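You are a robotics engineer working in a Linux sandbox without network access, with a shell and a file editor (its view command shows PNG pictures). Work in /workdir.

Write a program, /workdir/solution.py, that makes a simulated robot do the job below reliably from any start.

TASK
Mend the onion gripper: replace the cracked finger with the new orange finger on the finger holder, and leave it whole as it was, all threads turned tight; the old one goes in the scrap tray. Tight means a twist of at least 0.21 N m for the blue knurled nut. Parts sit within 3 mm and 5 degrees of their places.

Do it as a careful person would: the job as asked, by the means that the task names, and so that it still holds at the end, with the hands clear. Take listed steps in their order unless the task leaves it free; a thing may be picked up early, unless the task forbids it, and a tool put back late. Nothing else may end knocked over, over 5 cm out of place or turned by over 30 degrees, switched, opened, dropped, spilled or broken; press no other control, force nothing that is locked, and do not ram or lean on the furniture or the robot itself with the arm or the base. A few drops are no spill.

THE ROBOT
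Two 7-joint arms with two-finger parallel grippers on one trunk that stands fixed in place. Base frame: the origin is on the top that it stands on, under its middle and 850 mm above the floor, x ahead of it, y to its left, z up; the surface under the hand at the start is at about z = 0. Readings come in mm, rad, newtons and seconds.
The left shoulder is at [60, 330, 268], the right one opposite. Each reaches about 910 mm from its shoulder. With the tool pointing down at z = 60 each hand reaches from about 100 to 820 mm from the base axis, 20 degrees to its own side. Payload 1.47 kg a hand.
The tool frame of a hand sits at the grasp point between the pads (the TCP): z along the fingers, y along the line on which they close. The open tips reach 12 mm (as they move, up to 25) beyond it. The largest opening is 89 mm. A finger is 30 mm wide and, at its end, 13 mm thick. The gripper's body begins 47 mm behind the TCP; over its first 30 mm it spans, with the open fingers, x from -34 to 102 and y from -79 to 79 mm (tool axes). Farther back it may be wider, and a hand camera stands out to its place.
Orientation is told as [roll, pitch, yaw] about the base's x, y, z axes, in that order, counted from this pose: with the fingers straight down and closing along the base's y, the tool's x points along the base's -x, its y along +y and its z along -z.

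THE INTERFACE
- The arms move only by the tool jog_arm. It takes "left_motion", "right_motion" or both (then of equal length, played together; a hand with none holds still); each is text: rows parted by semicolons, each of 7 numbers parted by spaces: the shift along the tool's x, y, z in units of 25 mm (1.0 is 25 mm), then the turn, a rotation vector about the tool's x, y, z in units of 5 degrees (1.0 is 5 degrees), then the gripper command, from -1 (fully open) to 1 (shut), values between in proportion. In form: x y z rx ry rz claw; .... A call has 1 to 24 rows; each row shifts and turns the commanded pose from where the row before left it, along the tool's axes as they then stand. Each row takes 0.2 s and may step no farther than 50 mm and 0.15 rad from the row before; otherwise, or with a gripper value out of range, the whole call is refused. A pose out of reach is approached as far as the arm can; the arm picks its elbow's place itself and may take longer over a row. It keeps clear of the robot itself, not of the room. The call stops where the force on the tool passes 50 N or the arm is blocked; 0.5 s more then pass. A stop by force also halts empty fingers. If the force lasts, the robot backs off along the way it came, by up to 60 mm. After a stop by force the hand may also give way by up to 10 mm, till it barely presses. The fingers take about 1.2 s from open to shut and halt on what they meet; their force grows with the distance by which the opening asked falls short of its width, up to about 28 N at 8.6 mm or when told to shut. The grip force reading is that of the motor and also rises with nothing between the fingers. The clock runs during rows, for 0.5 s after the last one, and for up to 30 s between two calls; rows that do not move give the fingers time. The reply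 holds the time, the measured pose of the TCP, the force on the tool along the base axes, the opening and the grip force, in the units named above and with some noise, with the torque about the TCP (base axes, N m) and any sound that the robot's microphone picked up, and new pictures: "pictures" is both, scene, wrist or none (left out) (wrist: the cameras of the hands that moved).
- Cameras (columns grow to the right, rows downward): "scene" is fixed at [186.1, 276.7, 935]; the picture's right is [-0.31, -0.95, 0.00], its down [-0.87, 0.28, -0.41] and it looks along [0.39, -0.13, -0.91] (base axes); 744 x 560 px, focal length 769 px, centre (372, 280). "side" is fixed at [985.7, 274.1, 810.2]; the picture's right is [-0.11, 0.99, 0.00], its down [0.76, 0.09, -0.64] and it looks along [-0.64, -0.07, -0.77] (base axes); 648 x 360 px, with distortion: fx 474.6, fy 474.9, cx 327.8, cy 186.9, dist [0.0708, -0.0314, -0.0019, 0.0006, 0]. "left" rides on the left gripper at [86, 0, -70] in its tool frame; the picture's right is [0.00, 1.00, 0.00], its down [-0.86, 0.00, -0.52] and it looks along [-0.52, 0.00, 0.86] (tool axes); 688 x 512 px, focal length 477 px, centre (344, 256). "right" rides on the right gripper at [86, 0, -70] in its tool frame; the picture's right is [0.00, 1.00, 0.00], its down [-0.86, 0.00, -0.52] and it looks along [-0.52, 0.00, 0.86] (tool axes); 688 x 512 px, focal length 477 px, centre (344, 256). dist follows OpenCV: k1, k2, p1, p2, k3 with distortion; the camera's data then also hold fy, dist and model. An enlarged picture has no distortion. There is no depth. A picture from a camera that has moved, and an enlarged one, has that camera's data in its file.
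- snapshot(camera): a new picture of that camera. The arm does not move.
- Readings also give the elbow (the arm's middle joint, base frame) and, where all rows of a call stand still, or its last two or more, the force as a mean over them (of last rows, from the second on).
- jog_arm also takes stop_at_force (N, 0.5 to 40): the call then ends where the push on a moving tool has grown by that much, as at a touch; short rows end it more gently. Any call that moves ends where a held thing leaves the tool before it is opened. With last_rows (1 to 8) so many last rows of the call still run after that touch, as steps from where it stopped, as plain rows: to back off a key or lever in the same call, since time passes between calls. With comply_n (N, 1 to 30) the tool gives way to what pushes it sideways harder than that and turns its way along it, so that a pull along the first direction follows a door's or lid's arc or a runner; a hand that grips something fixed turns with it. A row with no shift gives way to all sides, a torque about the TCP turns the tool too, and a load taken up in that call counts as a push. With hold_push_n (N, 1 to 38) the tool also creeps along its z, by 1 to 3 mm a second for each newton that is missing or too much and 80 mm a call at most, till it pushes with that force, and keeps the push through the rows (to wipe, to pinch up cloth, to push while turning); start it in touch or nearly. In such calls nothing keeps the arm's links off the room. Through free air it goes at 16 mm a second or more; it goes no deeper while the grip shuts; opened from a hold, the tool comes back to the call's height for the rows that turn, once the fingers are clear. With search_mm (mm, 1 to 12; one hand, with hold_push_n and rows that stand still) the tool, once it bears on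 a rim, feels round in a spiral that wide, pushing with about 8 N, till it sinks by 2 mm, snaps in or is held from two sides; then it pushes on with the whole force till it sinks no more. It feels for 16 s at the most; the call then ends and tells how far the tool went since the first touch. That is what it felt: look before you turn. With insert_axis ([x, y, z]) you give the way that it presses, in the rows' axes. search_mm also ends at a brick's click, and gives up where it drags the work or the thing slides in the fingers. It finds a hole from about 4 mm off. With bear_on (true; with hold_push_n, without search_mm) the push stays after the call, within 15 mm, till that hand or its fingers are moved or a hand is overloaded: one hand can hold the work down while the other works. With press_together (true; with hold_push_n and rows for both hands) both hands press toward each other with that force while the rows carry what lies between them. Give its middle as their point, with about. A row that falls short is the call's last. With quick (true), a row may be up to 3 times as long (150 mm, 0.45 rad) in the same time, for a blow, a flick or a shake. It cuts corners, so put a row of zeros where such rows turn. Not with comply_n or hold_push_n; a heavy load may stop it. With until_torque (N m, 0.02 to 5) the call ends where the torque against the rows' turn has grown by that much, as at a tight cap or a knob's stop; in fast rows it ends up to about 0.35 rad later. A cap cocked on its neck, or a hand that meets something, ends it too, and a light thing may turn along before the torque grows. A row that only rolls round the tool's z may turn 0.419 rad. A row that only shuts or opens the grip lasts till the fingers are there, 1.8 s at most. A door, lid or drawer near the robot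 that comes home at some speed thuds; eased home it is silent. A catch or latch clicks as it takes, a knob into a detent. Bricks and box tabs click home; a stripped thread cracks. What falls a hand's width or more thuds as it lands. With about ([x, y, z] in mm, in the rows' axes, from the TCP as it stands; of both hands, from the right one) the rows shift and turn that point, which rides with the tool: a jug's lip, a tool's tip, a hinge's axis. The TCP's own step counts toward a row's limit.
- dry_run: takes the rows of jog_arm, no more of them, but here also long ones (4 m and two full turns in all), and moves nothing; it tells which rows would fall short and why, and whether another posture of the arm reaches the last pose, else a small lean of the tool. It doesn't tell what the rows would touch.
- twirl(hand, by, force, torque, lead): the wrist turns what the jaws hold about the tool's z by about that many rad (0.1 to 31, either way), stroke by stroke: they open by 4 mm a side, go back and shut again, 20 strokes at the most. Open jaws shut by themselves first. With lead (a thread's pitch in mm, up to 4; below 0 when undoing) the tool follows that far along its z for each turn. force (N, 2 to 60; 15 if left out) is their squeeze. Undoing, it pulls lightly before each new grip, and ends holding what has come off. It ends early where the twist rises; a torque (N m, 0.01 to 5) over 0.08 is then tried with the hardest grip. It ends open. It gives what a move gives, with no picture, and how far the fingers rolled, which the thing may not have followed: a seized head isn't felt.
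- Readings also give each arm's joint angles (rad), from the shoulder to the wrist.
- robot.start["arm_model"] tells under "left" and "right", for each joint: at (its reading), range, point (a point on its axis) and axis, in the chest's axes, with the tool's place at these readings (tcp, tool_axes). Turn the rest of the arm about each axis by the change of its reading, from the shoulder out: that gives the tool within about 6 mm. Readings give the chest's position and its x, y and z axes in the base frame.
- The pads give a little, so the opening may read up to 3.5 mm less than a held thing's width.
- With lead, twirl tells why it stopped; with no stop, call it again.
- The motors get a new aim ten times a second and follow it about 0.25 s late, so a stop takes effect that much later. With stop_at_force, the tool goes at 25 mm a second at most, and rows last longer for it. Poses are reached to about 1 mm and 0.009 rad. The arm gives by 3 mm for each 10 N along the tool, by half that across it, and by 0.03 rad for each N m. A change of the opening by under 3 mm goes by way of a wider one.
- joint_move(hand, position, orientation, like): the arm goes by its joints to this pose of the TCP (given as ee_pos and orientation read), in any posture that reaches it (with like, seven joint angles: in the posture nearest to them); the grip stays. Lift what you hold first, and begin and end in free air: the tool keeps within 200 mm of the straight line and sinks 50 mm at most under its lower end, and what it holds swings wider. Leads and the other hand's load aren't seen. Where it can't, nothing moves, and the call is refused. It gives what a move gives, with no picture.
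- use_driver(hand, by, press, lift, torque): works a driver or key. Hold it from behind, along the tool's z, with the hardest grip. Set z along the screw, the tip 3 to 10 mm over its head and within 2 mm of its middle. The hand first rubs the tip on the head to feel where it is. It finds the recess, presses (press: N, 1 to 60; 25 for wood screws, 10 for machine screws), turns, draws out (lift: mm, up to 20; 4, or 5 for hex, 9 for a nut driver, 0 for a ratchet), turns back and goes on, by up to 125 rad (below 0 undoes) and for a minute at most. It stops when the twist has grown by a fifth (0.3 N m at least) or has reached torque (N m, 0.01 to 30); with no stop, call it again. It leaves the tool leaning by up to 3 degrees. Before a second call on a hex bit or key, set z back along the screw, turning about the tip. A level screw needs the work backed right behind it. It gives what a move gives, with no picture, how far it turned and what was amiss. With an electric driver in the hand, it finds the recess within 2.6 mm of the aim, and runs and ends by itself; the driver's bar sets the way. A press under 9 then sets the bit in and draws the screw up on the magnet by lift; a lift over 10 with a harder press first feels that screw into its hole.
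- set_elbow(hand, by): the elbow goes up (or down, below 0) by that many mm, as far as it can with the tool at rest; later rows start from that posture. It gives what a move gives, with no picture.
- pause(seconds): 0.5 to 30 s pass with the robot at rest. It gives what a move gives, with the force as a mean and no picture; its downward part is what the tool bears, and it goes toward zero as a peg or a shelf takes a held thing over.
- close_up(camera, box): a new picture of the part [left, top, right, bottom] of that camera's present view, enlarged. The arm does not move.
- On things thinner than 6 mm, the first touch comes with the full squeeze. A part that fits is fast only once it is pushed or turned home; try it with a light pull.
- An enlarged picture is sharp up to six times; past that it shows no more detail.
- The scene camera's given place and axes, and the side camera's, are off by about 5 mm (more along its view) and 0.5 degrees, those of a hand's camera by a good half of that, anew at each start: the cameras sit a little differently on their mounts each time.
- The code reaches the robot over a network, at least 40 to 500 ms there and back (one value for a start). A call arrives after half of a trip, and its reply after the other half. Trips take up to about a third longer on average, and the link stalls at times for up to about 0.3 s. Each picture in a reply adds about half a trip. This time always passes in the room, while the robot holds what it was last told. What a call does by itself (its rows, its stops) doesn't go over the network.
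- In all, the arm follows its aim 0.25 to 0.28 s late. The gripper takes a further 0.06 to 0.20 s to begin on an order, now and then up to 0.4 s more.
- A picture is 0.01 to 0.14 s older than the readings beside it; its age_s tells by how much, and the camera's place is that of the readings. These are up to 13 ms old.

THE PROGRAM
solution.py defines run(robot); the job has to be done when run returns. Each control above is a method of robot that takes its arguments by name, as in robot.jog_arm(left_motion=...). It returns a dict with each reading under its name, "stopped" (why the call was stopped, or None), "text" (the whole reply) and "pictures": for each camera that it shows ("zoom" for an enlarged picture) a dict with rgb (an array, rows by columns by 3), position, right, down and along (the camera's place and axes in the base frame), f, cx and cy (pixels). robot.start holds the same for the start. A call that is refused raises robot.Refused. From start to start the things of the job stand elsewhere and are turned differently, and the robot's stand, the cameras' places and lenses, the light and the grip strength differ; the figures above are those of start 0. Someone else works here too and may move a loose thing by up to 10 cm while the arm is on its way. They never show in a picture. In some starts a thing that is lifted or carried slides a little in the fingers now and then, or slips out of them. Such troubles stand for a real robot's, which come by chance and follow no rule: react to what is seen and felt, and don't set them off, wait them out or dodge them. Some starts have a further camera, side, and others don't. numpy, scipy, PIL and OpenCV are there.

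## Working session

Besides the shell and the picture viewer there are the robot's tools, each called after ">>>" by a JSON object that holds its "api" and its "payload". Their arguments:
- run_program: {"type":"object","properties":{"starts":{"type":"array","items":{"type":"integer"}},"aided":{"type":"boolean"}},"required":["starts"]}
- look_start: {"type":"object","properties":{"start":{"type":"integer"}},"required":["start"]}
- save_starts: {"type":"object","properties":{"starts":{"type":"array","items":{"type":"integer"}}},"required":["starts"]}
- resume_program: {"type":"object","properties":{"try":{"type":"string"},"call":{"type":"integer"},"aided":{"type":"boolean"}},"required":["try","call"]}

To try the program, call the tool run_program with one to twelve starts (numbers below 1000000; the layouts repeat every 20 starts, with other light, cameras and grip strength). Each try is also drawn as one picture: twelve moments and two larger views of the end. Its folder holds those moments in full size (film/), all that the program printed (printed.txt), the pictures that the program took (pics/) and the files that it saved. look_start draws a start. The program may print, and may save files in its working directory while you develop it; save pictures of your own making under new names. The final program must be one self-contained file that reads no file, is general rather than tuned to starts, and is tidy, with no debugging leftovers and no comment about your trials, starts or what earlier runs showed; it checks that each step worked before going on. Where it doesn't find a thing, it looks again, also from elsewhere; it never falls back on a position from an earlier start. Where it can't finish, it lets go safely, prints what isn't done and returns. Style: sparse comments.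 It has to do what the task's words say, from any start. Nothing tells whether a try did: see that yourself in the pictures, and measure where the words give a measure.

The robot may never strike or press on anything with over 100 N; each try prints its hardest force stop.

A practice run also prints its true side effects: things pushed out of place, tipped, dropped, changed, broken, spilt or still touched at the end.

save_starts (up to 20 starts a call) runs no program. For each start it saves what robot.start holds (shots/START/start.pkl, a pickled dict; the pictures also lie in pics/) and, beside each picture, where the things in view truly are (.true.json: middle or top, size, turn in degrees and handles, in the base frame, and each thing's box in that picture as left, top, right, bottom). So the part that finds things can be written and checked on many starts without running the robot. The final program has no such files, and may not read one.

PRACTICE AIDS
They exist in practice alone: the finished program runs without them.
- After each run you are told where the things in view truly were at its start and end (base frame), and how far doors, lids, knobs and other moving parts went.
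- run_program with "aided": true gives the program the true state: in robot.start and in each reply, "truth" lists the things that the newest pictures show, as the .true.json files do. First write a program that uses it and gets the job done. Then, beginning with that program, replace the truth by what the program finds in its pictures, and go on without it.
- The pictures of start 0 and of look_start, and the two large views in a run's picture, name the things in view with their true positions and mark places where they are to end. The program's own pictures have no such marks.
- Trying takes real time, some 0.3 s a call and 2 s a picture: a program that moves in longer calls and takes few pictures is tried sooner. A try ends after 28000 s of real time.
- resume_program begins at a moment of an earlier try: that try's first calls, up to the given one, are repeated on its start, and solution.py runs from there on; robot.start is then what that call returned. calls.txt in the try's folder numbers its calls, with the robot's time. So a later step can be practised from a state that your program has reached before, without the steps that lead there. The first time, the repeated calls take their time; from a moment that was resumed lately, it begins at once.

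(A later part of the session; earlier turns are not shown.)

```bash
cd /workdir && ls && wc -l src/* && cat build.sh && cat src/a_head.py src/b_models.py src/c_vision.py
```

```text
build.sh
dev.py
lg.sh
lib0.py
mont.py
pics
runs
shots
solution.py
src
start0
t1.py
t2.py
t3.py
tmp
tools_truth.py
  135 src/a_head.py
   98 src/b_models.py
  183 src/c_vision.py
  138 src/d_arm.py
  409 src/e_job.py
   77 src/z_debug.py
 1040 total
#!/bin/bash
cd /workdir
if [ "$1" = final ]; then cat src/[a-y]_*.py > solution.py; else cat src/[a-z]_*.py > solution.py; fi
python3 -c "import ast;ast.parse(open('solution.py').read())" && wc -l solution.py
"""Mend the onion gripper: nut off, cover off, swap the cracked finger, cover on, nut tight.

Lengths are in mm, angles in degrees unless a name says otherwise. A pose is a 4 x 4 matrix.
"""
from functools import lru_cache

import cv2
import numpy as np
from scipy.spatial import ConvexHull
from scipy.spatial.transform import Rotation

UP = np.array([0.0, 0.0, 1.0])
TOOL_DOWN = np.diag([-1.0, 1.0, -1.0])


class Trouble(Exception):
    """A step could not be done."""


class Slipped(Trouble):
    """The held part left the jaws."""


# ---------------------------------------------------------------- geometry

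def turn(axis, angle):
    return Rotation.from_rotvec(np.radians(angle) * unit(axis)).as_matrix()


def unit(v):
    v = np.asarray(v, float)
    return v / max(np.linalg.norm(v), 1e-9)


def pose(place=(0, 0, 0), axes=None):
    out = np.eye(4)
    out[:3, 3] = place
    if axes is not None:
        out[:3, :3] = axes
    return out


def flat(x, y, z=0.0, yaw=0.0):
    return pose((x, y, z), turn(UP, yaw))


def apply(frame, points):
    return np.asarray(points, float) @ frame[:3, :3].T + frame[:3, 3]


def inverse(frame):
    return np.linalg.inv(frame)


def shifted(frame, by):
    return pose(frame[:3, 3] + by, frame[:3, :3])


def nudged(frame, step):
    """The frame moved along and turned about its own axes (mm, degrees)."""
    return frame @ pose(step[:3], Rotation.from_rotvec(np.radians(step[3:6])).as_matrix())


def heading(v):
    return np.degrees(np.arctan2(v[1], v[0]))


def wrap(angle):
    return (angle + 180) % 360 - 180


def angle_between(a, b):
    return np.degrees(np.arccos(np.clip(unit(a) @ unit(b), -1, 1)))


def lean(frame):
    return angle_between(frame[:3, 2], UP)


def swing(a, b):
    """The least rotation that takes direction a to direction b."""
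    axis = np.cross(a, b)
    if np.linalg.norm(axis) < 1e-6:
        axis = np.cross(a, [1.0, 0.3, 0.0])
    return turn(axis, angle_between(a, b))


def downward(place, yaw, tilt=0.0):
    """A tool pose that points down; a tilt above 0 lifts the camera's side."""
    return pose(place, turn(UP, yaw) @ TOOL_DOWN @ turn((0, 1, 0), tilt))


def yaw_of(tool):
    return heading(swing(tool[:3, 2], -UP) @ tool[:3, 1]) - 90


def gap(a, b):
    """The level distance between two frames."""
    return np.linalg.norm(a[:2, 3] - b[:2, 3])


class Solid:
    """A convex piece. Its tint weighs red, green and blue so that the piece stands out."""

    def __init__(self, points, tint=None):
        hull = ConvexHull(points)
        self.points = np.asarray(points, float)[hull.vertices]
        self.planes = np.unique(np.round(hull.equations, 4), axis=0)
        self.tint = tint

    def distance(self, points):
        return (points @ self.planes[:, :3].T + self.planes[:, 3]).max(axis=1)

    def hides(self, eye, points):
        start = self.planes[:, :3] @ eye + self.planes[:, 3]
        rate = (points - eye) @ self.planes[:, :3].T
        cut = -start / np.where(np.abs(rate) < 1e-9, 1e-9, rate)
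        enter = np.where(rate < 0, cut, 0).max(axis=1)
        leave = np.where(rate < 0, 1, cut).min(axis=1)
        return (enter < leave) & (enter < 0.995)


def box(x, y, z, tint=None, rounding=0.0):
    corners = np.array([[a, b, c] for a in x for b in y for c in z], float)
    if not rounding:
        return Solid(corners, tint)
    outward = np.sign(corners - corners.mean(axis=0))
    bulge = [unit([a, b, c]) for a in (0, 1) for b in (0, 1) for c in (0, 1) if a or b or c]
    return Solid(np.vstack([corners + outward * rounding * (b - 1) for b in bulge]), tint)


def drum(radius, z, tint=None, sides=48):
    a = np.linspace(0, 2 * np.pi, sides, endpoint=False)
    return Solid(np.vstack([np.c_[radius * np.cos(a), radius * np.sin(a), np.full(sides, h)] for h in z]), tint)



# ---------------------------------------------------------------- the things

BLUE, ORANGE, RED, BROWN = (-0.4, 0.0, 0.4), (0.3, 0.0, -0.3), (0.3, -0.3, 0.0), (0.9, -0.1, -0.9)
LIGHT, DARK = (0.2, 0.3, 0.2), (-0.2, -0.3, -0.2)

PALM_TOP, HEAD_TOP, COVER_TOP, STUD_TOP = 108.0, 124.0, 141.0, 153.0
HOLDER_TOP, TRAY_FLOOR, BLADE = 94.0, 4.0, 80.0
PITCH, TIGHT, TWIST = 1.25, 0.21, 0.32


def finger(tint):
    blade = [[x, side * y, z] for x in (-10, 10) for side in (-1, 1) for y, z in ((7, 0), (7, -10), (1.5, -BLADE))]
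    return [box((-14, 14), (-10, 10), (0, 16), tint, 1.5), Solid(blade, tint)]


# Origins: nut and cover under their middles, a finger under its head, the others on the table.
NUT = [drum(14.4, (4.6, 15.4), BLUE), drum(8, (0, 4), sides=16)]
COVER = [drum(43, (0, 4), LIGHT, 96), drum(18, (4, 17), sides=24)]
PALM, FOOT = box((-50, 50), (-50, 50), (98, PALM_TOP), DARK), box((-85, 35), (-65, 65), (0, 10))
STAND = [PALM, FOOT, box((-82, -50), (-12, 12), (10, 110)), drum(4, (PALM_TOP, STUD_TOP), sides=12)]
HOLDER = [box((-30, 30), (-30, 30), (0, 6)), box((-18, 18), (-22, 22), (6, HOLDER_TOP))]
TRAY = [box((-75, 75), (-36, 36), (0, 26), RED, 3)]
TRAY_WALLS = [box((-75, 75), (-36, 36), (0, TRAY_FLOOR))] + [
    wall for s in (-1, 1) for wall in (box((s * 72, s * 75), (-36, 36), (0, 26)), box((-75, 75), (s * 33, s * 36), (0, 26)))]
NUT_SEAT, COVER_SEAT, SPARE_SEAT = flat(0, 0, COVER_TOP), flat(0, 0, HEAD_TOP), flat(0, 0, HOLDER_TOP)
SLOTS = [flat(0, 0, 0, a) @ flat(34, 0, PALM_TOP, 90) for a in (0, 90, 180, 270)]


def moved(solids, frame, tinted=True):
    return [Solid(apply(frame, s.points), s.tint if tinted else None) for s in solids]


def tip_reach(width):
    """How far the fingertips stand out beyond the TCP."""
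    return np.interp(width, (0, 18, 27, 36, 49, 67, 89), (24.6, 25.3, 25.0, 24.4, 23.0, 19.5, 12.0))


def jaws(width):
    tip, inner = tip_reach(width), width / 2
    return [part for s in (-1, 1) for part in (
        box((-16, 16), (s * (inner - 0.5), s * (inner + 13)), (tip - 62, tip + 1)),
        box((-18, 18), (s * (inner + 8), s * (inner + 34)), (-60, tip - 36)))]


@lru_cache(None)
def hand_points(width):
    """Points all over the hand, in the tool's frame."""
    side = max(48, width / 2 + 35)
    body = [box((-34, 34), (-side, side), (-100, -47)), box((30, 104), (-25, 25), (-120, -47)),
            box((-58, 50), (-52, 52), (-290, -85))]
    return skin(jaws(width) + body)


def skin(solids, spacing=9.0):
    points = [s.points for s in solids]
    for solid in solids:
        low, high = solid.points.min(axis=0), solid.points.max(axis=0)
        ticks = [np.linspace(a, b, int((b - a) / spacing) + 2) for a, b in zip(low, high)]
        grid = np.stack(np.meshgrid(*ticks), axis=3).reshape(-1, 3)
        depth = solid.distance(grid)
        points.append(grid[(depth < 0.1) & (depth > -spacing / 2)])
    return np.vstack(points)


class Thing:
    """Something on the table. A part that sits in a host has its seat in the host's frame."""

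    def __init__(self, name, solids, width=None, grip_height=None, blocks=None):
        self.name, self.solids, self.blocks = name, solids, blocks or solids
        self.width, self.grip_height = width, grip_height
        self.host, self.seat, self.parts = None, None, []

    @property
    def pose(self):
        return self.seat if self.host is None else self.host.pose @ self.seat

    def put(self, seat, host=None):
        if self.host is not None:
            self.host.parts.remove(self)
        self.seat, self.host = seat, host
        if host is not None:
            host.parts.append(self)

    def model(self):
        return self.solids + [s for part in self.parts for s in moved(part.solids, part.seat)]

    @property
    def top(self):
        """The middle of its top, in the base frame."""
        points = apply(self.pose, np.vstack([s.points for s in self.model() if s.tint]))
        return np.r_[(points.min(axis=0) + points.max(axis=0))[:2] / 2, points[:, 2].max()]

    def obstacles(self):
        """Its pieces in the base frame, each drawn out down to the table."""
        corners = [apply(self.pose, s.points) for s in self.blocks]
        return [Solid(np.vstack([p, p * [1, 1, 0]])) for p in corners]

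# ---------------------------------------------------------------- seeing

class View:
    """A picture and its camera. Mount is the correction of the camera's given place."""

    def __init__(self, picture, mount, tool, width):
        self.rgb = np.asarray(picture["rgb"], np.float32)
        axes = np.array([picture["right"], picture["down"], picture["along"]], float).T
        self.given = pose(picture["position"], Rotation.from_matrix(axes).as_matrix())
        self.mount = mount
        self.f, self.centre = picture["f"], np.array([picture["cx"], picture["cy"]]) - 0.5
        self.size = np.array(self.rgb.shape[1::-1])
        self.tool = tool
        self.blinds = moved(jaws(width), tool)

    @property
    def camera(self):
        return nudged(self.given, self.mount)

    def project(self, points, camera=None):
        local = apply(inverse(self.camera if camera is None else camera), points)
        return self.f * local[:, :2] / np.maximum(local[:, 2:], 1.0) + self.centre

    def on_level(self, pixels, z):
        camera = self.camera
        pixels = np.atleast_2d(pixels)
        rays = np.c_[(pixels - self.centre) / self.f, np.ones(len(pixels))] @ camera[:3, :3].T
        return camera[:3, 3] + rays * ((z - camera[2, 3]) / np.minimum(rays[:, 2:], -1e-3))

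    def shows(self, points, margin=3, hiders=()):
        pixels, eye = self.project(points), self.camera[:3, 3]
        seen = np.all((pixels > margin) & (pixels < self.size - 1 - margin), axis=1)
        for solid in [*self.blinds, *hiders]:
            seen[seen] = ~solid.hides(eye, points[seen])
        return seen

    def sample(self, pixels):
        grid = np.ascontiguousarray(pixels, np.float32)
        return cv2.remap(self.rgb, grid[..., 0], grid[..., 1], cv2.INTER_CUBIC, borderMode=cv2.BORDER_REPLICATE)


def outline(view, solids, frame, hiders=(), whole=False):
    """Points on the visible outlines of tinted solids: in the solids' frame, with outward normals and tints."""
    eye = apply(inverse(frame), view.camera[:3, 3])
    found = [np.zeros((0, 8))]
    for solid in solids:
        if solid.tint is None:
            continue
        pixels = view.project(apply(frame, solid.points))
        ring = cv2.convexHull(pixels.astype(np.float32), returnPoints=False).ravel()
        ring = np.r_[ring, ring[0]]
        sides = np.diff(pixels[ring], axis=0)
        run = np.r_[0, np.cumsum(np.linalg.norm(sides, axis=1) + 1e-9)]
        at = np.linspace(0, run[-1], int(np.clip(run[-1] / 4, 24, 120)), endpoint=False) + 1e-6
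        side = np.searchsorted(run, at) - 1
        points = np.stack([np.interp(at, run, c) for c in solid.points[ring].T], axis=1)
        normals = sides[side] @ [[0, -1], [1, 0]] / np.diff(run)[side, None]
        normals *= np.sign(np.sum(normals * (pixels[ring[side]] - pixels.mean(axis=0)), axis=1))[:, None]
        seen = np.ones(len(points), bool) if whole else view.shows(apply(frame, points), hiders=hiders)
        for other in solids:
            if other is not solid:
                seen &= ~other.hides(eye, points)
                if other.tint == solid.tint:
                    seen &= ~other.hides(eye, eye + 3 * (points - eye))
        found.append(np.c_[points, normals, np.tile(solid.tint, (len(points), 1))][seen])
    found = np.vstack(found)
    return found[:, :3], found[:, 3:5], found[:, 5:]


def edges(view, pixels, normals, tints, reach):
    """How far along each normal the tint falls most steeply, and whether it does at all."""
    steps = np.arange(-reach - 1.5, reach + 1.6, 0.5)
    line = pixels[:, None] + steps[None, :, None] * normals[:, None]
    across = (normals @ [[0, -1], [1, 0]])[:, None]
    level = np.sum(sum(view.sample(line + k * across) for k in (-1, 0, 1)) / 3 * tints[:, None], axis=2)
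    fall = level[:, :-4] - level[:, 4:]
    best = np.argmax(fall[:, 1:-1], axis=1) + 1
    a, b, c = (fall[np.arange(len(best)), best + k] for k in (-1, 0, 1))
    fine = np.clip(0.5 * (a - c) / np.minimum(a - 2 * b + c, -1e-6), -1, 1)
    return steps[best + 2] + 0.5 * fine, (b > 6) & (b >= a) & (b >= c)


def fit(views, solids, frame, slack, reaches=(12, 6, 3, 2), hiders=(), mount_slack=None):
    """Fit the outline of solids to the views. Slack is how far each of the six freedoms may be off.

    Returns the pose and the share of the outline that lies on edges. With mount_slack the
    views' common mount is corrected as well.
    """
    slack = np.r_[slack, np.zeros(6) if mount_slack is None else mount_slack].astype(float)
    free = np.flatnonzero(slack)
    state, share = np.r_[np.zeros(6), views[0].mount], 0.0

    def misses(x, marks):
        at = nudged(frame, x)
        return np.concatenate([
            np.sum((v.project(apply(at, p), None if mount_slack is None else nudged(v.given, x[6:])) - q) * n, axis=1)
            for v, p, n, q in marks])

    for reach in reaches:
        at, marks, tried = nudged(frame, state), [], 0
        for view in views:
            points, normals, tints = outline(view, solids, at, hiders)
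            tried += len(points)
            if len(points):
                pixels = view.project(apply(at, points))
                offset, found = edges(view, pixels, normals, tints, reach)
                marks.append((view, points[found], normals[found], (pixels + offset[:, None] * normals)[found]))
        if sum(len(m[1]) for m in marks) < 12:
            return at, 0.0
        for _ in range(4):
            miss = misses(state, marks)
            slope = np.stack([(misses(state + 0.01 * np.eye(12)[i], marks) - miss) / 0.01 for i in free], axis=1)
            weight = 0.5 / (1 + (miss / (0.3 * reach)) ** 2)
            state[free] -= np.linalg.solve(slope.T * weight @ slope + np.diag(slack[free] ** -2),
                                           slope.T * weight @ miss + state[free] / slack[free] ** 2)
        if mount_slack is not None:
            views[0].mount[:] = state[6:]
        share = np.sum(np.abs(misses(state, marks)) < 1.5) / tried
    return nudged(frame, state), share


def scan(view, solids, frames, count=5):
    """Slide each frame all over its level; return the poses whose outlines best meet edges."""
    middle = np.vstack([s.points for s in solids if s.tint]).mean(axis=0)
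    across = np.ptp(np.vstack([s.points for s in solids if s.tint]), axis=0).max()
    height = view.camera[2, 3] - apply(frames[0], middle)[2]
    blur = np.clip(across * view.f / max(height, 50) / 35, 2, 7)
    slopes = {}
    for tint in {s.tint for s in solids if s.tint}:
        level = cv2.GaussianBlur(view.rgb @ np.float32(tint), (0, 0), blur)
        slope = np.stack(np.gradient(level)[::-1], axis=2) * blur
        slopes[tint] = np.pad(slope / (np.linalg.norm(slope, axis=2, keepdims=True) + 4), ((1, 1), (1, 1), (0, 0)))
    columns, rows = (np.arange(0, n, 1.5 * blur) for n in view.size)
    tiles = [np.stack(np.meshgrid(c, r), axis=2).reshape(-1, 2) for c in np.array_split(columns, 3) for r in np.array_split(rows, 2)]
    to_camera, best = inverse(view.camera), []
    for frame in frames:
        centre = apply(frame, middle)
        for tile in tiles:
            places = view.on_level(tile, centre[2])
            origin = view.on_level(tile.mean(axis=0), centre[2])[0]
            at = shifted(frame, origin - centre)
            points, normals, tints = outline(view, solids, at, whole=True)
            pick = np.linspace(0, len(points) - 1, min(len(points), 24 if across < 40 else 80)).astype(int)
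            local = np.float32(apply(to_camera, apply(at, points[pick])))[:, None] + np.float32((places - origin) @ to_camera[:3, :3].T)
            pixels = np.clip(view.f * local[..., :2] / local[..., 2:] + view.centre + 1.5, 0, view.size + 1).astype(int)
            score = -sum(slopes[tuple(tints[k])][p[:, 1], p[:, 0]] @ normals[k] for k, p in zip(pick, pixels))
            for _ in range(2):
                k = np.argmax(score)
                best.append((score[k] / len(pick), shifted(frame, places[k] - centre)))
                score[np.linalg.norm(places - places[k], axis=1) < 25] = -np.inf
    return [found for _, found in sorted(best, key=lambda b: -b[0])[:count]]


def disc(radius):
    return cv2.getStructuringElement(cv2.MORPH_ELLIPSE, (2 * int(radius) + 1,) * 2)


def open_table(views, solids, middle, cell=2.0, half=420):
    """Bare spots and how far each is from the table's edge. The table is the smooth ground between the solids."""
    ticks = np.arange(-half, half, cell)
    places = np.dstack([*np.meshgrid(middle[0] + ticks, middle[1] + ticks), np.zeros((len(ticks),) * 2)])
    seen, rough = np.zeros((2, *places.shape[:2]), bool)
    for view in views:
        clear = np.zeros(view.size[::-1], np.uint8)
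        clear[4:-4, 4:-4] = 1
        for solid in [*solids, *view.blinds]:
            shape = cv2.convexHull(np.clip(view.project(solid.points), -3000, 3000).astype(np.int32))
            cv2.polylines(cv2.fillConvexPoly(clear, shape, 0), [shape], True, 0, 16)
        tone = cv2.GaussianBlur(np.log(view.rgb + 20), (0, 0), 1.5)
        slope = np.hypot(*np.gradient(tone, axis=(0, 1))).mean(axis=2)
        grid = np.float32(view.project(places.reshape(-1, 3))).reshape(*seen.shape, 2)
        here = cv2.remap(clear, grid, None, cv2.INTER_NEAREST) > 0
        seen |= here
        rough |= here & (cv2.remap(cv2.dilate(slope, np.ones((3, 3))), grid, None, cv2.INTER_LINEAR) > 0.02)
    room = cv2.distanceTransform(np.pad(np.uint8(seen & ~rough), 1), cv2.DIST_L2, 5)[1:-1, 1:-1] * cell
    feet = np.vstack([s.points[s.points[:, 2] < 5, :2] for s in solids])
    between = cv2.fillConvexPoly(np.zeros(seen.shape, np.uint8), cv2.convexHull(np.int32((feet - middle[:2] + half) / cell)), 1)
    labels = cv2.connectedComponents(np.uint8(room > 16))[1]
    table = np.isin(labels, labels[(cv2.dilate(between, np.ones((9, 9))) > 0) & (labels > 0)])
    rim = cv2.convexHull(np.float32(places[cv2.dilate(np.uint8(table), disc(14 / cell)) > 0][:, :2].tolist() + feet.tolist()))
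    spots = places[::5, ::5][(table & (room > 22))[::5, ::5]]
    return spots, np.array([cv2.pointPolygonTest(rim, tuple(p[:2]), True) for p in spots])
```

```bash
cd /workdir && cat src/d_arm.py src/e_job.py
```

```text
# ---------------------------------------------------------------- the arm

OPEN, ROLL_LIMIT = 89.2, 160.0


class Arm:
    """One arm. Aim is the commanded pose of its tool."""

    def __init__(self, robot, side):
        self.robot, self.side, self.reply = robot, side, robot.start
        self.sign = 1 if side == "left" else -1
        self.shoulder = np.array([60.0, 330.0 * self.sign, 268.0])
        self.aim, self.opening = self.pose, OPEN
        self.mount, self.parts = np.zeros(6), []

    def reading(self, name):
        return self.reply[f"{self.side}_{name}"]

    @property
    def pose(self):
        return pose(self.reading("ee_pos"), Rotation.from_euler("xyz", self.reading("orientation")).as_matrix() @ TOOL_DOWN)

    @property
    def width(self):
        return self.reading("width")

    def azimuth(self, tool):
        return heading(tool[:3, 3] - self.shoulder)

    def roll(self, tool):
        """About where the wrist's last joint stands with the tool in this pose."""
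        return wrap(yaw_of(tool) - self.azimuth(tool) + 180)

    def rolled(self, place, roll):
        return downward(place, roll - 180 + self.azimuth(pose(place)))

    def within_reach(self, place):
        """The nearest place at that height which the tool reaches pointing down."""
        out = (place - self.shoulder) * [1, 1, 0]
        far = 66 + np.sqrt(635 ** 2 - (place[2] - 21) ** 2)
        return place + unit(out) * (np.clip(np.linalg.norm(out), 200, far) - np.linalg.norm(out))

    def path(self, stops, step=40.0, turn_step=8.0):
        """Poses along straight lines through the stops; the wrist turns the way that its range allows."""
        poses, a = [], self.aim
        joint = self.sign * np.degrees(self.reading("joint angles")[6])
        roll = joint + wrap(self.roll(a) - joint)
        for b in stops:
            spin = self.roll(b) - roll + wrap(self.azimuth(b) - self.azimuth(a))
            leans = [Rotation.from_matrix(turn(UP, -yaw_of(t)) @ t[:3, :3] @ TOOL_DOWN).as_rotvec() for t in (a, b)]
            angle = np.hypot(spin, np.degrees(np.linalg.norm(leans[1] - leans[0])))
            count = int(max(np.linalg.norm(b[:3, 3] - a[:3, 3]) / step, angle / turn_step)) + 1
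            for share in np.arange(1, count + 1) / count:
                leaning = Rotation.from_rotvec(leans[0] + share * (leans[1] - leans[0])).as_matrix()
                axes = turn(UP, yaw_of(a) + share * spin) @ leaning @ TOOL_DOWN
                poses.append(pose(a[:3, 3] + share * (b[:3, 3] - a[:3, 3]), axes))
            a, roll = b, self.roll(b)
        return poses

    def motion(self, poses):
        rows = []
        for a, b in zip([self.aim, *poses], poses):
            step = inverse(a) @ b
            row = [*step[:3, 3] / 25, *Rotation.from_matrix(step[:3, :3]).as_rotvec(degrees=True) / 5, 1 - 2 * self.opening / OPEN]
            rows.append(" ".join(f"{v:.5f}" for v in row))
        return {f"{self.side}_motion": "; ".join(rows)}

    def reaches(self, stops):
        poses = self.path(stops, 150, 45)
        return "fall short" not in self.robot.dry_run(**self.motion(poses))["text"]

    def follow(self, poses, **options):
        """Play the poses; return whether they were played to the end."""
        for first in range(0, len(poses), 24):
            batch = poses[first:first + 24]
            self.reply = self.robot.jog_arm(**self.motion(batch), **options)
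            stopped = self.reply["stopped"]
            if stopped and "on the row's line" in self.reply["text"]:
                self.aim = self.nearest_on([self.aim, *batch])
            elif stopped or "hold_push_n" in options:
                self.aim = self.pose
            else:
                self.aim = batch[-1]
            if self.parts and self.opening == 0 and self.width < 0.4 * self.parts[0].width:
                raise Slipped(f"the {self.parts[0].name} slipped out of the jaws")
            if stopped:
                return False
        return True

    def nearest_on(self, poses):
        now = self.pose
        steps = [np.r_[d[:3, 3], Rotation.from_matrix(d[:3, :3]).as_rotvec(degrees=True)]
                 for d in (inverse(a) @ b for a, b in zip(poses, poses[1:]))]
        along = [nudged(a, share * step) for a, step in zip(poses, steps) for share in np.linspace(0, 1, 21)]
        return min(along, key=lambda t: np.linalg.norm((t - now) * [50, 50, 50, 1]))

    def move(self, *stops, step=40.0):
        if not self.follow(self.path(stops, step)):
            raise Trouble(f"the arm was stopped: {self.reply['stopped']}")

    def feel(self, goal, force=4.0, step=4.0):
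        """Move gently; return whether the goal was reached without a touch."""
        return self.follow(self.path([goal], step, 1.5), stop_at_force=force)

    def rise(self, height, force=12.0):
        return self.feel(shifted(self.aim, height * UP), force, 5.0)

    def descend(self, goal, stages, point=(0, 0, 0)):
        """Come down over the goal by stages, steering a point of the tool onto its line. False at a touch."""
        error = np.zeros(3)
        for height in stages:
            if not self.feel(shifted(goal, height * UP - error)):
                return False
            miss = apply(self.pose, point) - apply(goal, point) - height * UP
            error += miss * [0.8, 0.8, 0.5]
        return True

    def grip(self, opening):
        self.opening = min(opening, OPEN)
        self.follow([self.aim])

    def screw(self, angle, **options):
        """Roll about the tool's z, clockwise from above if above 0, following the thread's lead."""
        count = int(abs(angle) / 23) + 1
        steps = [(0, 0, PITCH * a / 360, 0, 0, a) for a in np.arange(1, count + 1) * angle / count]
        return self.follow([nudged(self.aim, np.array(step)) for step in steps], **options)

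    def wind(self, roll):
        """Roll the open hand till the wrist's last joint stands there."""
        angle = self.sign * np.degrees(self.reading("joint angles")[6]) - roll
        count = int(abs(angle) / 23) + 1
        self.follow([self.aim @ flat(0, 0, 0, a) for a in np.arange(1, count + 1) * angle / count])

    def look(self):
        self.reply = {**self.reply, **self.robot.snapshot(camera=self.side)}
        return View(self.reply["pictures"][self.side], self.mount, self.pose, self.width)


# ---------------------------------------------------------------- the bench

LEVEL_SLACK, SURE, CLEAR_HEIGHT = (8, 8, 0, 0, 0, 6), 0.6, 175.0


class Bench:
    """What is known of the things on the table, and how to look for them."""

    def __init__(self, robot):
        self.robot, self.arm = robot, Arm(robot, "left")
        self.stand, self.holder = Thing("onion gripper", STAND), Thing("finger holder", HOLDER)
        self.tray = Thing("scrap tray", TRAY, blocks=TRAY_WALLS)
        self.nut, self.cover = Thing("nut", NUT, 29.6, 27.5), Thing("cover", COVER, 35.8, 30.2)
        self.fingers = [Thing("finger", finger(ORANGE), 27.7, 27.0) for _ in SLOTS]
        self.new, self.old = Thing("new finger", finger(ORANGE), 27.7, 27.0), None
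        for part, seat in zip([self.nut, self.cover, *self.fingers], [NUT_SEAT, COVER_SEAT, *SLOTS]):
            part.put(seat, self.stand)
        self.new.put(SPARE_SEAT, self.holder)
        self.spots = self.margins = None

    def on_table(self):
        things = [self.stand, self.holder, self.tray, self.nut, self.cover, self.new, *self.fingers]
        return [t for t in things if t.host is None and t.seat is not None]

    def hiders(self, but):
        things = [t for t in self.on_table() if t is not but and t is not self.tray] + self.arm.parts
        return [s for t in things for s in moved(t.model(), t.pose)]

    def clearance(self, points, but=()):
        """How near the points come to the table and to what stands on it."""
        things = [t for whole in self.on_table() for t in (whole, *whole.parts) if t not in but]
        return min([s.distance(points).min() for t in things for s in t.obstacles()] + [1e3])

    def hang(self, tool):
        """How far the hand and its load reach below the TCP."""
        points = [hand_points(30)] + [apply(p.seat, s.points) for p in self.arm.parts for s in p.solids]
        return -np.min(np.vstack(points) @ tool[2, :3])

    def route(self, goal):
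        """Up, across and down to the goal, but no lower than what clears everything."""
        start = self.arm.aim
        level = CLEAR_HEIGHT + max(self.hang(start), self.hang(goal))
        return [shifted(t, max(level - t[2, 3], 0) * UP) for t in (start, goal)]

    def travel(self, goal):
        self.arm.move(*self.route(goal), step=25 if self.arm.parts else 40)

    def look_from(self, place, roll):
        self.travel(self.arm.rolled(self.arm.within_reach(np.asarray(place, float)), roll))
        return self.arm.look()

    def look_at(self, thing, height, roll=None):
        roll = np.clip(self.arm.roll(self.arm.aim), -150, 150) if roll is None else roll
        return self.look_from(thing.top + height * UP, roll)

    def refit(self, thing, views, reaches=(12, 6, 3, 2)):
        """Correct the thing's pose by the views; return whether they show it there."""
        found, share = fit(views, thing.model(), thing.pose, LEVEL_SLACK, reaches, self.hiders(thing))
        if share > SURE:
            thing.put(found)
        return share > SURE

    def spot(self, thing, view):
        """Look for the thing all over one view."""
        model, hiders = thing.model(), self.hiders(thing)
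        if thing.seat is None:
            yaws = range(0, 90 if thing is self.stand else 180, 10)
        else:
            yaws = heading(thing.pose[:, 0]) + np.arange(-40, 41, 10)
        guesses = scan(view, model, [flat(0, 0, 0, yaw) for yaw in yaws], 8)
        fits = [fit([view], model, guess, (8, 8, 8, 0, 0, 6), hiders=hiders) for guess in guesses]
        others = [t for t in self.on_table() if t is not thing]
        for found, share in sorted(fits, key=lambda f: -f[1]):
            if share > SURE and all(gap(found, t.pose) > 45 for t in others):
                thing.put(shifted(found, -found[2, 3] * UP))
                return True
        return False

    def vantages(self, middle):
        """Wide views of a place, then of its surroundings."""
        for offset in ((0, 0), (0, -200), (0, 200), (150, 0), (0, -400), (-150, 0)):
            place = np.r_[middle[:2] + offset, 350]
            for roll in (85, -95):
                yield self.look_from(place + 90 * self.arm.rolled(place, roll)[:3, 0], roll)

    def search(self, thing):
        known = [t for t in (thing, self.stand) if t.seat is not None]
        for view in self.vantages(known[0].top if known else np.array([500.0, 300.0, 0.0])):
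            if self.spot(thing, view):
                return view
        raise Trouble(f"the {thing.name} was not found")

    def locate(self, thing, height=130, roll=None):
        """Measure the thing from near; search for it if it is no longer there."""
        for _ in range(4):
            if thing.seat is not None:
                view = self.look_at(thing, height, roll)
                if self.refit(thing, [view]) or self.spot(thing, view) and self.refit(thing, [self.look_at(thing, height, roll)]):
                    return view
            self.search(thing)
        raise Trouble(f"the {thing.name} could not be measured")

    def calibrate(self):
        """Measure the stand from all round, and with it how the camera sits on the hand."""
        for _ in range(3):
            self.arm.mount[:] = 0
            self.locate(self.stand, 170, 100)
            views = [self.look_at(self.stand, height, roll) for height, roll in ((150, 100), (60, 10), (105, -80), (45, -150))]
            found, share = fit(views, self.stand.model(), self.stand.pose, LEVEL_SLACK, (20, 12, 6, 3, 2, 2),
                               mount_slack=(2, 2, 5, 0.4, 0.4, 0.4))
            if share > SURE:
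                turns = [found @ flat(0, 0, 0, a) for a in (0, 90, 180, 270)]
                foot = [Solid(FOOT.points, DARK), Solid(PALM.points), *STAND[2:]]
                self.stand.put(max(turns, key=lambda t: fit(views, foot, t, (1, 1, 0, 0, 0, 0), (4, 3))[1]))
                return
        raise Trouble("the onion gripper could not be measured")

    def survey(self):
        """Find the holder and the tray, and the bare parts of the table."""
        views = [self.look_from(self.stand.top + (0, 0, 200), 85)]
        for thing in (self.holder, self.tray):
            if not self.spot(thing, views[0]):
                views.append(self.search(thing))
        middle = np.mean([t.top for t in self.on_table()], axis=0) * [1, 1, 0]
        views += [self.look_from(middle + (0, side * 90, 350), roll) for side, roll in ((-1, 85), (-1, -70))]
        for thing in (self.holder, self.tray):
            self.refit(thing, views)
        solids = [s for t in self.on_table() for s in moved(t.model(), t.pose)]
        self.spots, self.margins = open_table(views, solids, middle)


# ---------------------------------------------------------------- the job

class Job(Bench):

    def grasp_on(self, part, yaw):
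        return downward((0, 0, part.grip_height), yaw)

    def yaws_near(self, part):
        now = yaw_of(self.arm.aim) - heading(part.pose[:, 0])
        return now + np.array(sorted(range(-180, 180, 30), key=abs))

    def choose(self, tools, width, but=(), room=6.0):
        """The first tool pose that has room for the hand and is in reach."""
        for tool in tools:
            points = apply(tool, hand_points(round(width)))
            if abs(self.arm.roll(tool)) < ROLL_LIMIT and self.clearance(points, but) > room:
                if self.arm.reaches([*self.route(tool), tool]):
                    return tool
        return None

    def pick(self, part, yaws):
        """Take a part from above, with the hand at one of these yaws to it."""
        arm, whole, opening = self.arm, part.host or part, part.width + 16
        arm.grip(opening)
        for attempt in range(5):
            grasps = [self.grasp_on(part, yaw) for yaw in yaws]
            tool = self.choose([part.pose @ g for g in grasps], opening, [whole, *whole.parts])
            self.locate(whole, 110, None if tool is None else arm.roll(tool))
            tool = self.choose([part.pose @ g for g in grasps], opening, [whole, *whole.parts])
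            if tool is None:
                raise Trouble(f"there is no room to take the {part.name}")
            grasp = inverse(part.pose) @ tool
            self.travel(tool)
            if arm.feel(shifted(tool, 45 * UP), step=5) and self.refit(whole, [arm.look()]) and gap(tool, part.pose @ grasp) < 6:
                tool = part.pose @ grasp
                if arm.descend(tool, (20, 5, 0)):
                    arm.grip(0)
                    if abs(arm.width - part.width) < 2.5:
                        part.put(inverse(arm.pose) @ part.pose, arm)
                        return
                    arm.grip(opening)
            arm.rise(30)
        raise Trouble(f"the {part.name} could not be taken")

    def check_hold(self, view):
        """See how the held part now sits in the jaws."""
        part = self.arm.parts[0]
        pivot = pose((0, 0, 18))
        model = moved(part.solids, inverse(pivot) @ part.seat)
        best = (None, 0.0)
        for shift, reaches in (((0, 0, 0), (5, 3, 2)), *[(s, (20, 10, 5, 3, 2)) for s in ((0, 0, 0), (0, 0, 5), (5, 0, 0), (-5, 0, 0), (0, 0, 10))]):
            found = fit([view], model, view.tool @ pivot @ pose(shift), (4, 1, 4, 1.5, 6, 1.5), reaches)
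            best = max(best, found, key=lambda f: f[1])
            if best[1] > 0.8:
                break
        if best[1] > 0.5:
            part.put(inverse(view.tool) @ best[0] @ inverse(pivot) @ part.seat, self.arm)

    def let_go(self, seat, host=None, extra=14):
        part = self.arm.parts[0]
        part.put(seat, host)
        self.arm.grip(part.width + extra)

    def set_aside(self):
        """Stand the held part on a bare spot of the table near the stand."""
        arm, part = self.arm, self.arm.parts[0]
        reach = np.abs(part.solids[0].points[:, 0]).max()
        for attempt in range(4):
            self.check_hold(arm.look())
            blocks = [s for t in self.on_table() for s in t.obstacles()]
            room = np.minimum(np.min([s.distance(self.spots) for s in blocks], axis=0) - 12, self.margins) - reach
            cost = np.linalg.norm(self.spots - self.stand.pose[:3, 3], axis=1) - 6 * np.minimum(room, 45)
            order = [k for k in np.argsort(cost) if room[k] > 8]
            now = heading(part.pose[:, 0]) - 0.3 * arm.roll(arm.aim)
            tools = (flat(*self.spots[k], now + spin) @ inverse(part.seat) for k in order[:150] for spin in (0, -45, 45, -90, 90, 180))
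            tool = self.choose(tools, part.width + 30, room=18)
            if tool is None:
                break
            self.travel(tool)
            self.check_hold(arm.look())
            tool = flat(*(tool @ part.seat)[:2, 3], 0, heading((tool @ part.seat)[:, 0])) @ inverse(part.seat)
            if arm.feel(shifted(tool, 14 * UP), step=5):
                arm.feel(shifted(tool, -8 * UP), 3, 1.5)
            if abs(arm.pose[2, 3] - tool[2, 3]) < 7:
                self.let_go(flat(*part.pose[:2, 3], 0, heading(part.pose[:, 0])))
                return
            keep = np.linalg.norm(self.spots[:, :2] - tool[:2, 3], axis=1) > 70
            self.spots, self.margins = self.spots[keep], self.margins[keep]
            arm.rise(40)
        raise Trouble(f"there is no room to put the {part.name} down")

    def fit_in(self, seat, depth, spins, entry):
        """Lower the held part into its seat on the stand. Depth is how far above the seat its entry point meets the rim."""
        arm, part = self.arm, self.arm.parts[0]
        for attempt in range(10):
            if attempt % 3 == 0:
                self.check_hold(arm.look())
                tools = [self.stand.pose @ seat @ flat(0, 0, 0, spin) @ inverse(part.seat) for spin in spins]
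                outward = self.stand.pose[:3, :3] @ (seat[:3, 3] * [1, 1, 0])
                tools.sort(key=lambda t: -t[:3, 0] @ outward)
                tool = self.choose(tools, part.width + 14, [self.stand, *self.stand.parts], 3)
                if tool is None:
                    raise Trouble(f"there is no room to fit the {part.name}")
                place = inverse(self.stand.pose) @ tool @ part.seat
                self.check_hold(self.locate(self.stand, 170, arm.roll(tool)))
                self.travel(self.stand.pose @ place @ inverse(part.seat))
                arm.feel(shifted(self.stand.pose @ place @ inverse(part.seat), (depth + 16) * UP), step=5)
            view = arm.look()
            self.check_hold(view)
            self.refit(self.stand, [view], (6, 3, 2))
            aside = (0, 0, 0.5, -0.5, 0, 1, -1, 0, 1.5, -1.5)[attempt]
            tool = self.stand.pose @ place @ flat(aside, 0) @ inverse(part.seat)
            if arm.descend(tool, (depth + 10, depth + 6, depth + 3), apply(part.seat, entry)):
                arm.feel(shifted(arm.aim, -10 * UP), 3, 1.5)
            if self.sink(tool, depth):
                return
            arm.rise(tool[2, 3] + depth + 14 - arm.pose[2, 3])
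        raise Trouble(f"the {part.name} did not go into its place")

    def sink(self, tool, depth):
        """Go on from the rim to the seat; return whether the part got there."""
        arm, part = self.arm, self.arm.parts[0]
        for _ in range(4):
            above = arm.pose[2, 3] - tool[2, 3]
            if above < 2:
                return True
            if above < depth - 3:
                arm.feel(shifted(arm.aim, -(above + 4) * UP), 6, 3)
                if arm.pose[2, 3] - tool[2, 3] < above - 2:
                    continue
            if part is self.new:
                return False
            arm.follow([arm.aim] * 3, hold_push_n=5, search_mm=3)
        return arm.pose[2, 3] - tool[2, 3] < 2

    def grip_nut(self, roll, height):
        """Take hold of the nut on its stud, with the wrist wound to one end."""
        arm = self.arm
        arm.grip(42)
        for attempt in range(4):
            if gap(arm.pose, self.stand.pose) > 4:
                self.locate(self.stand, 90, roll)
                tool = arm.rolled(self.stand.pose[:3, 3] + height * UP, roll)
                self.travel(tool)
                if not (self.refit(self.stand, [arm.look()]) and gap(tool, self.stand.pose) < 6
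                        and arm.descend(arm.rolled(self.stand.pose[:3, 3] + height * UP, roll), (15, 4))):
                    arm.rise(30)
                    self.look_at(self.stand, 90)
                    continue
            arm.wind(roll)
            self.refit(self.stand, [arm.look()], (8, 4, 2))
            arm.descend(downward(self.stand.pose[:3, 3] + height * UP, yaw_of(arm.aim)), (0, 0))
            arm.grip(0)
            if abs(arm.width - self.nut.width) < 2.5:
                return
            arm.grip(50)
            arm.rise(50)
        raise Trouble("the nut could not be gripped")

    def undo_nut(self):
        arm, nut = self.arm, self.nut
        for stroke in range(16):
            self.grip_nut(-155, nut.seat[2, 3] + nut.grip_height)
            if stroke == 0:
                arm.follow([arm.aim @ flat(0, 0, 0, -a) for a in (3, 6, 9, 12)])
            before = arm.aim
            arm.screw(np.degrees(arm.reading("joint angles")[6]) - 155)
            turned = arm.aim
            nut.put(flat(0, 0, min(nut.seat[2, 3] + turned[2, 3] - before[2, 3], COVER_TOP + 9)), self.stand)
            if stroke >= 2:
                held = inverse(arm.pose) @ nut.pose
                if arm.feel(shifted(turned, 7 * UP), 4, 1.5):
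                    nut.put(held, arm)
                    arm.rise(20)
                    return
                arm.move(turned)
        raise Trouble("the nut did not come off")

    def tighten_nut(self):
        arm, nut = self.arm, self.nut
        for stroke in range(16):
            self.grip_nut(155, COVER_TOP + nut.grip_height + 1.5)
            done = not arm.screw(310, until_torque=0.16, **({"hold_push_n": 3} if stroke < 2 else {}))
            nut.put(flat(0, 0, max(nut.seat[2, 3] - 1.08, COVER_TOP)), self.stand)
            if done:
                break
        nut.put(NUT_SEAT, self.stand)
        for attempt in range(3):
            self.grip_nut(60, COVER_TOP + nut.grip_height)
            arm.reply = self.robot.twirl(hand=arm.side, by=3, force=30, torque=TWIST, lead=PITCH)
            arm.aim, arm.opening = arm.pose, 42
            if "rose to the torque" in arm.reply["text"]:
                return
        raise Trouble("the nut did not get tight")

    def find_cracked(self):
        """The cracked finger is the one that has lost its orange."""
        view = self.locate(self.stand, 130)
        patch = np.array([[x, y, 16] for x in (-8, 0, 8) for y in (-5, 0, 5)])
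        shades = [np.median(view.sample(view.project(apply(f.pose, patch))[None])[0] @ ORANGE) for f in self.fingers]
        if min(shades) > 0.7 * np.median(shades):
            raise Trouble("no finger looks cracked")
        self.old = self.fingers[int(np.argmin(shades))]
        self.old.name, self.old.solids = "cracked finger", finger(BROWN)
        return self.old.seat

    def scrap(self):
        """Lay the held finger along the tray, tip first."""
        arm, part = self.arm, self.arm.parts[0]
        corners = np.vstack([s.points for s in part.solids])
        for attempt in range(4):
            self.check_hold(self.locate(self.tray, 270))
            tools = []
            for tilt in (62, 50, 38):
                for yaw in (0, 180):
                    tool = self.tray.pose @ downward((0, 0, 0), yaw, tilt)
                    points = apply(tool @ part.seat, corners)
                    tip = points[np.argmin(points[:, 2])] * UP + apply(tool @ part.seat, (0, 0, -BLADE)) * [1, 1, 0]
                    lie = apply(self.tray.pose @ flat(0, 0, 0, yaw), (-46, 0, TRAY_FLOOR))
                    tools.append(shifted(tool, lie - tip))
            tool = self.choose(tools, part.width + 14, [self.tray])
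            if tool is None:
                raise Trouble("there is no room to reach the scrap tray")
            place = inverse(self.tray.pose) @ tool
            self.travel(tool)
            if not self.refit(self.tray, [arm.look()]) or gap(tool, self.tray.pose @ place) > 15:
                continue
            tool = self.tray.pose @ place
            if arm.feel(shifted(tool, 12 * UP), step=5):
                arm.feel(shifted(tool, -5 * UP), 2.5, 1.5)
            if arm.pose[2, 3] - tool[2, 3] < 12:
                self.let_go(None, extra=20)
                arm.rise(30)
                return
            arm.rise(40)
        raise Trouble("the cracked finger could not be laid in the tray")

    def mend(self):
        arm = self.arm
        other = Arm(self.robot, "right")
        other.move(other.rolled(np.array([380.0, -330.0, 380.0]), 140))
        start = self.robot.start
        self.spot(self.stand, View(start["pictures"]["left"], arm.mount, arm.pose, arm.width))
        self.calibrate()
        self.survey()
        self.undo_nut()
        self.set_aside()
        self.pick(self.cover, (-180, -90, 90, 0))
        arm.rise(45)
        self.set_aside()
        slot = self.find_cracked()
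        self.pick(self.old, (-270, -90))
        arm.rise(95)
        self.scrap()
        self.pick(self.new, (-270, -90))
        arm.rise(85)
        self.fit_in(slot, BLADE, (0, 180), (0, 0, -BLADE))
        self.let_go(slot, self.stand)
        self.pick(self.cover, (-180, *self.yaws_near(self.cover)))
        arm.rise(15)
        self.fit_in(COVER_SEAT, STUD_TOP - HEAD_TOP, (0, 90, -90, 180), (0, 0, 0))
        self.let_go(COVER_SEAT, self.stand)
        self.pick(self.nut, self.yaws_near(self.nut))
        arm.rise(15)
        self.fit_in(flat(0, 0, 148.5), 4.5, (0, 90, -90, 180), (0, 0, 0))
        self.let_go(flat(0, 0, 148.5), self.stand, 12)
        self.tighten_nut()
        self.locate(self.stand, 170)


def run(robot):
    job = Job(robot)
    try:
        job.mend()
    except (Trouble, robot.Refused) as trouble:
        print("Not done:", trouble)
```

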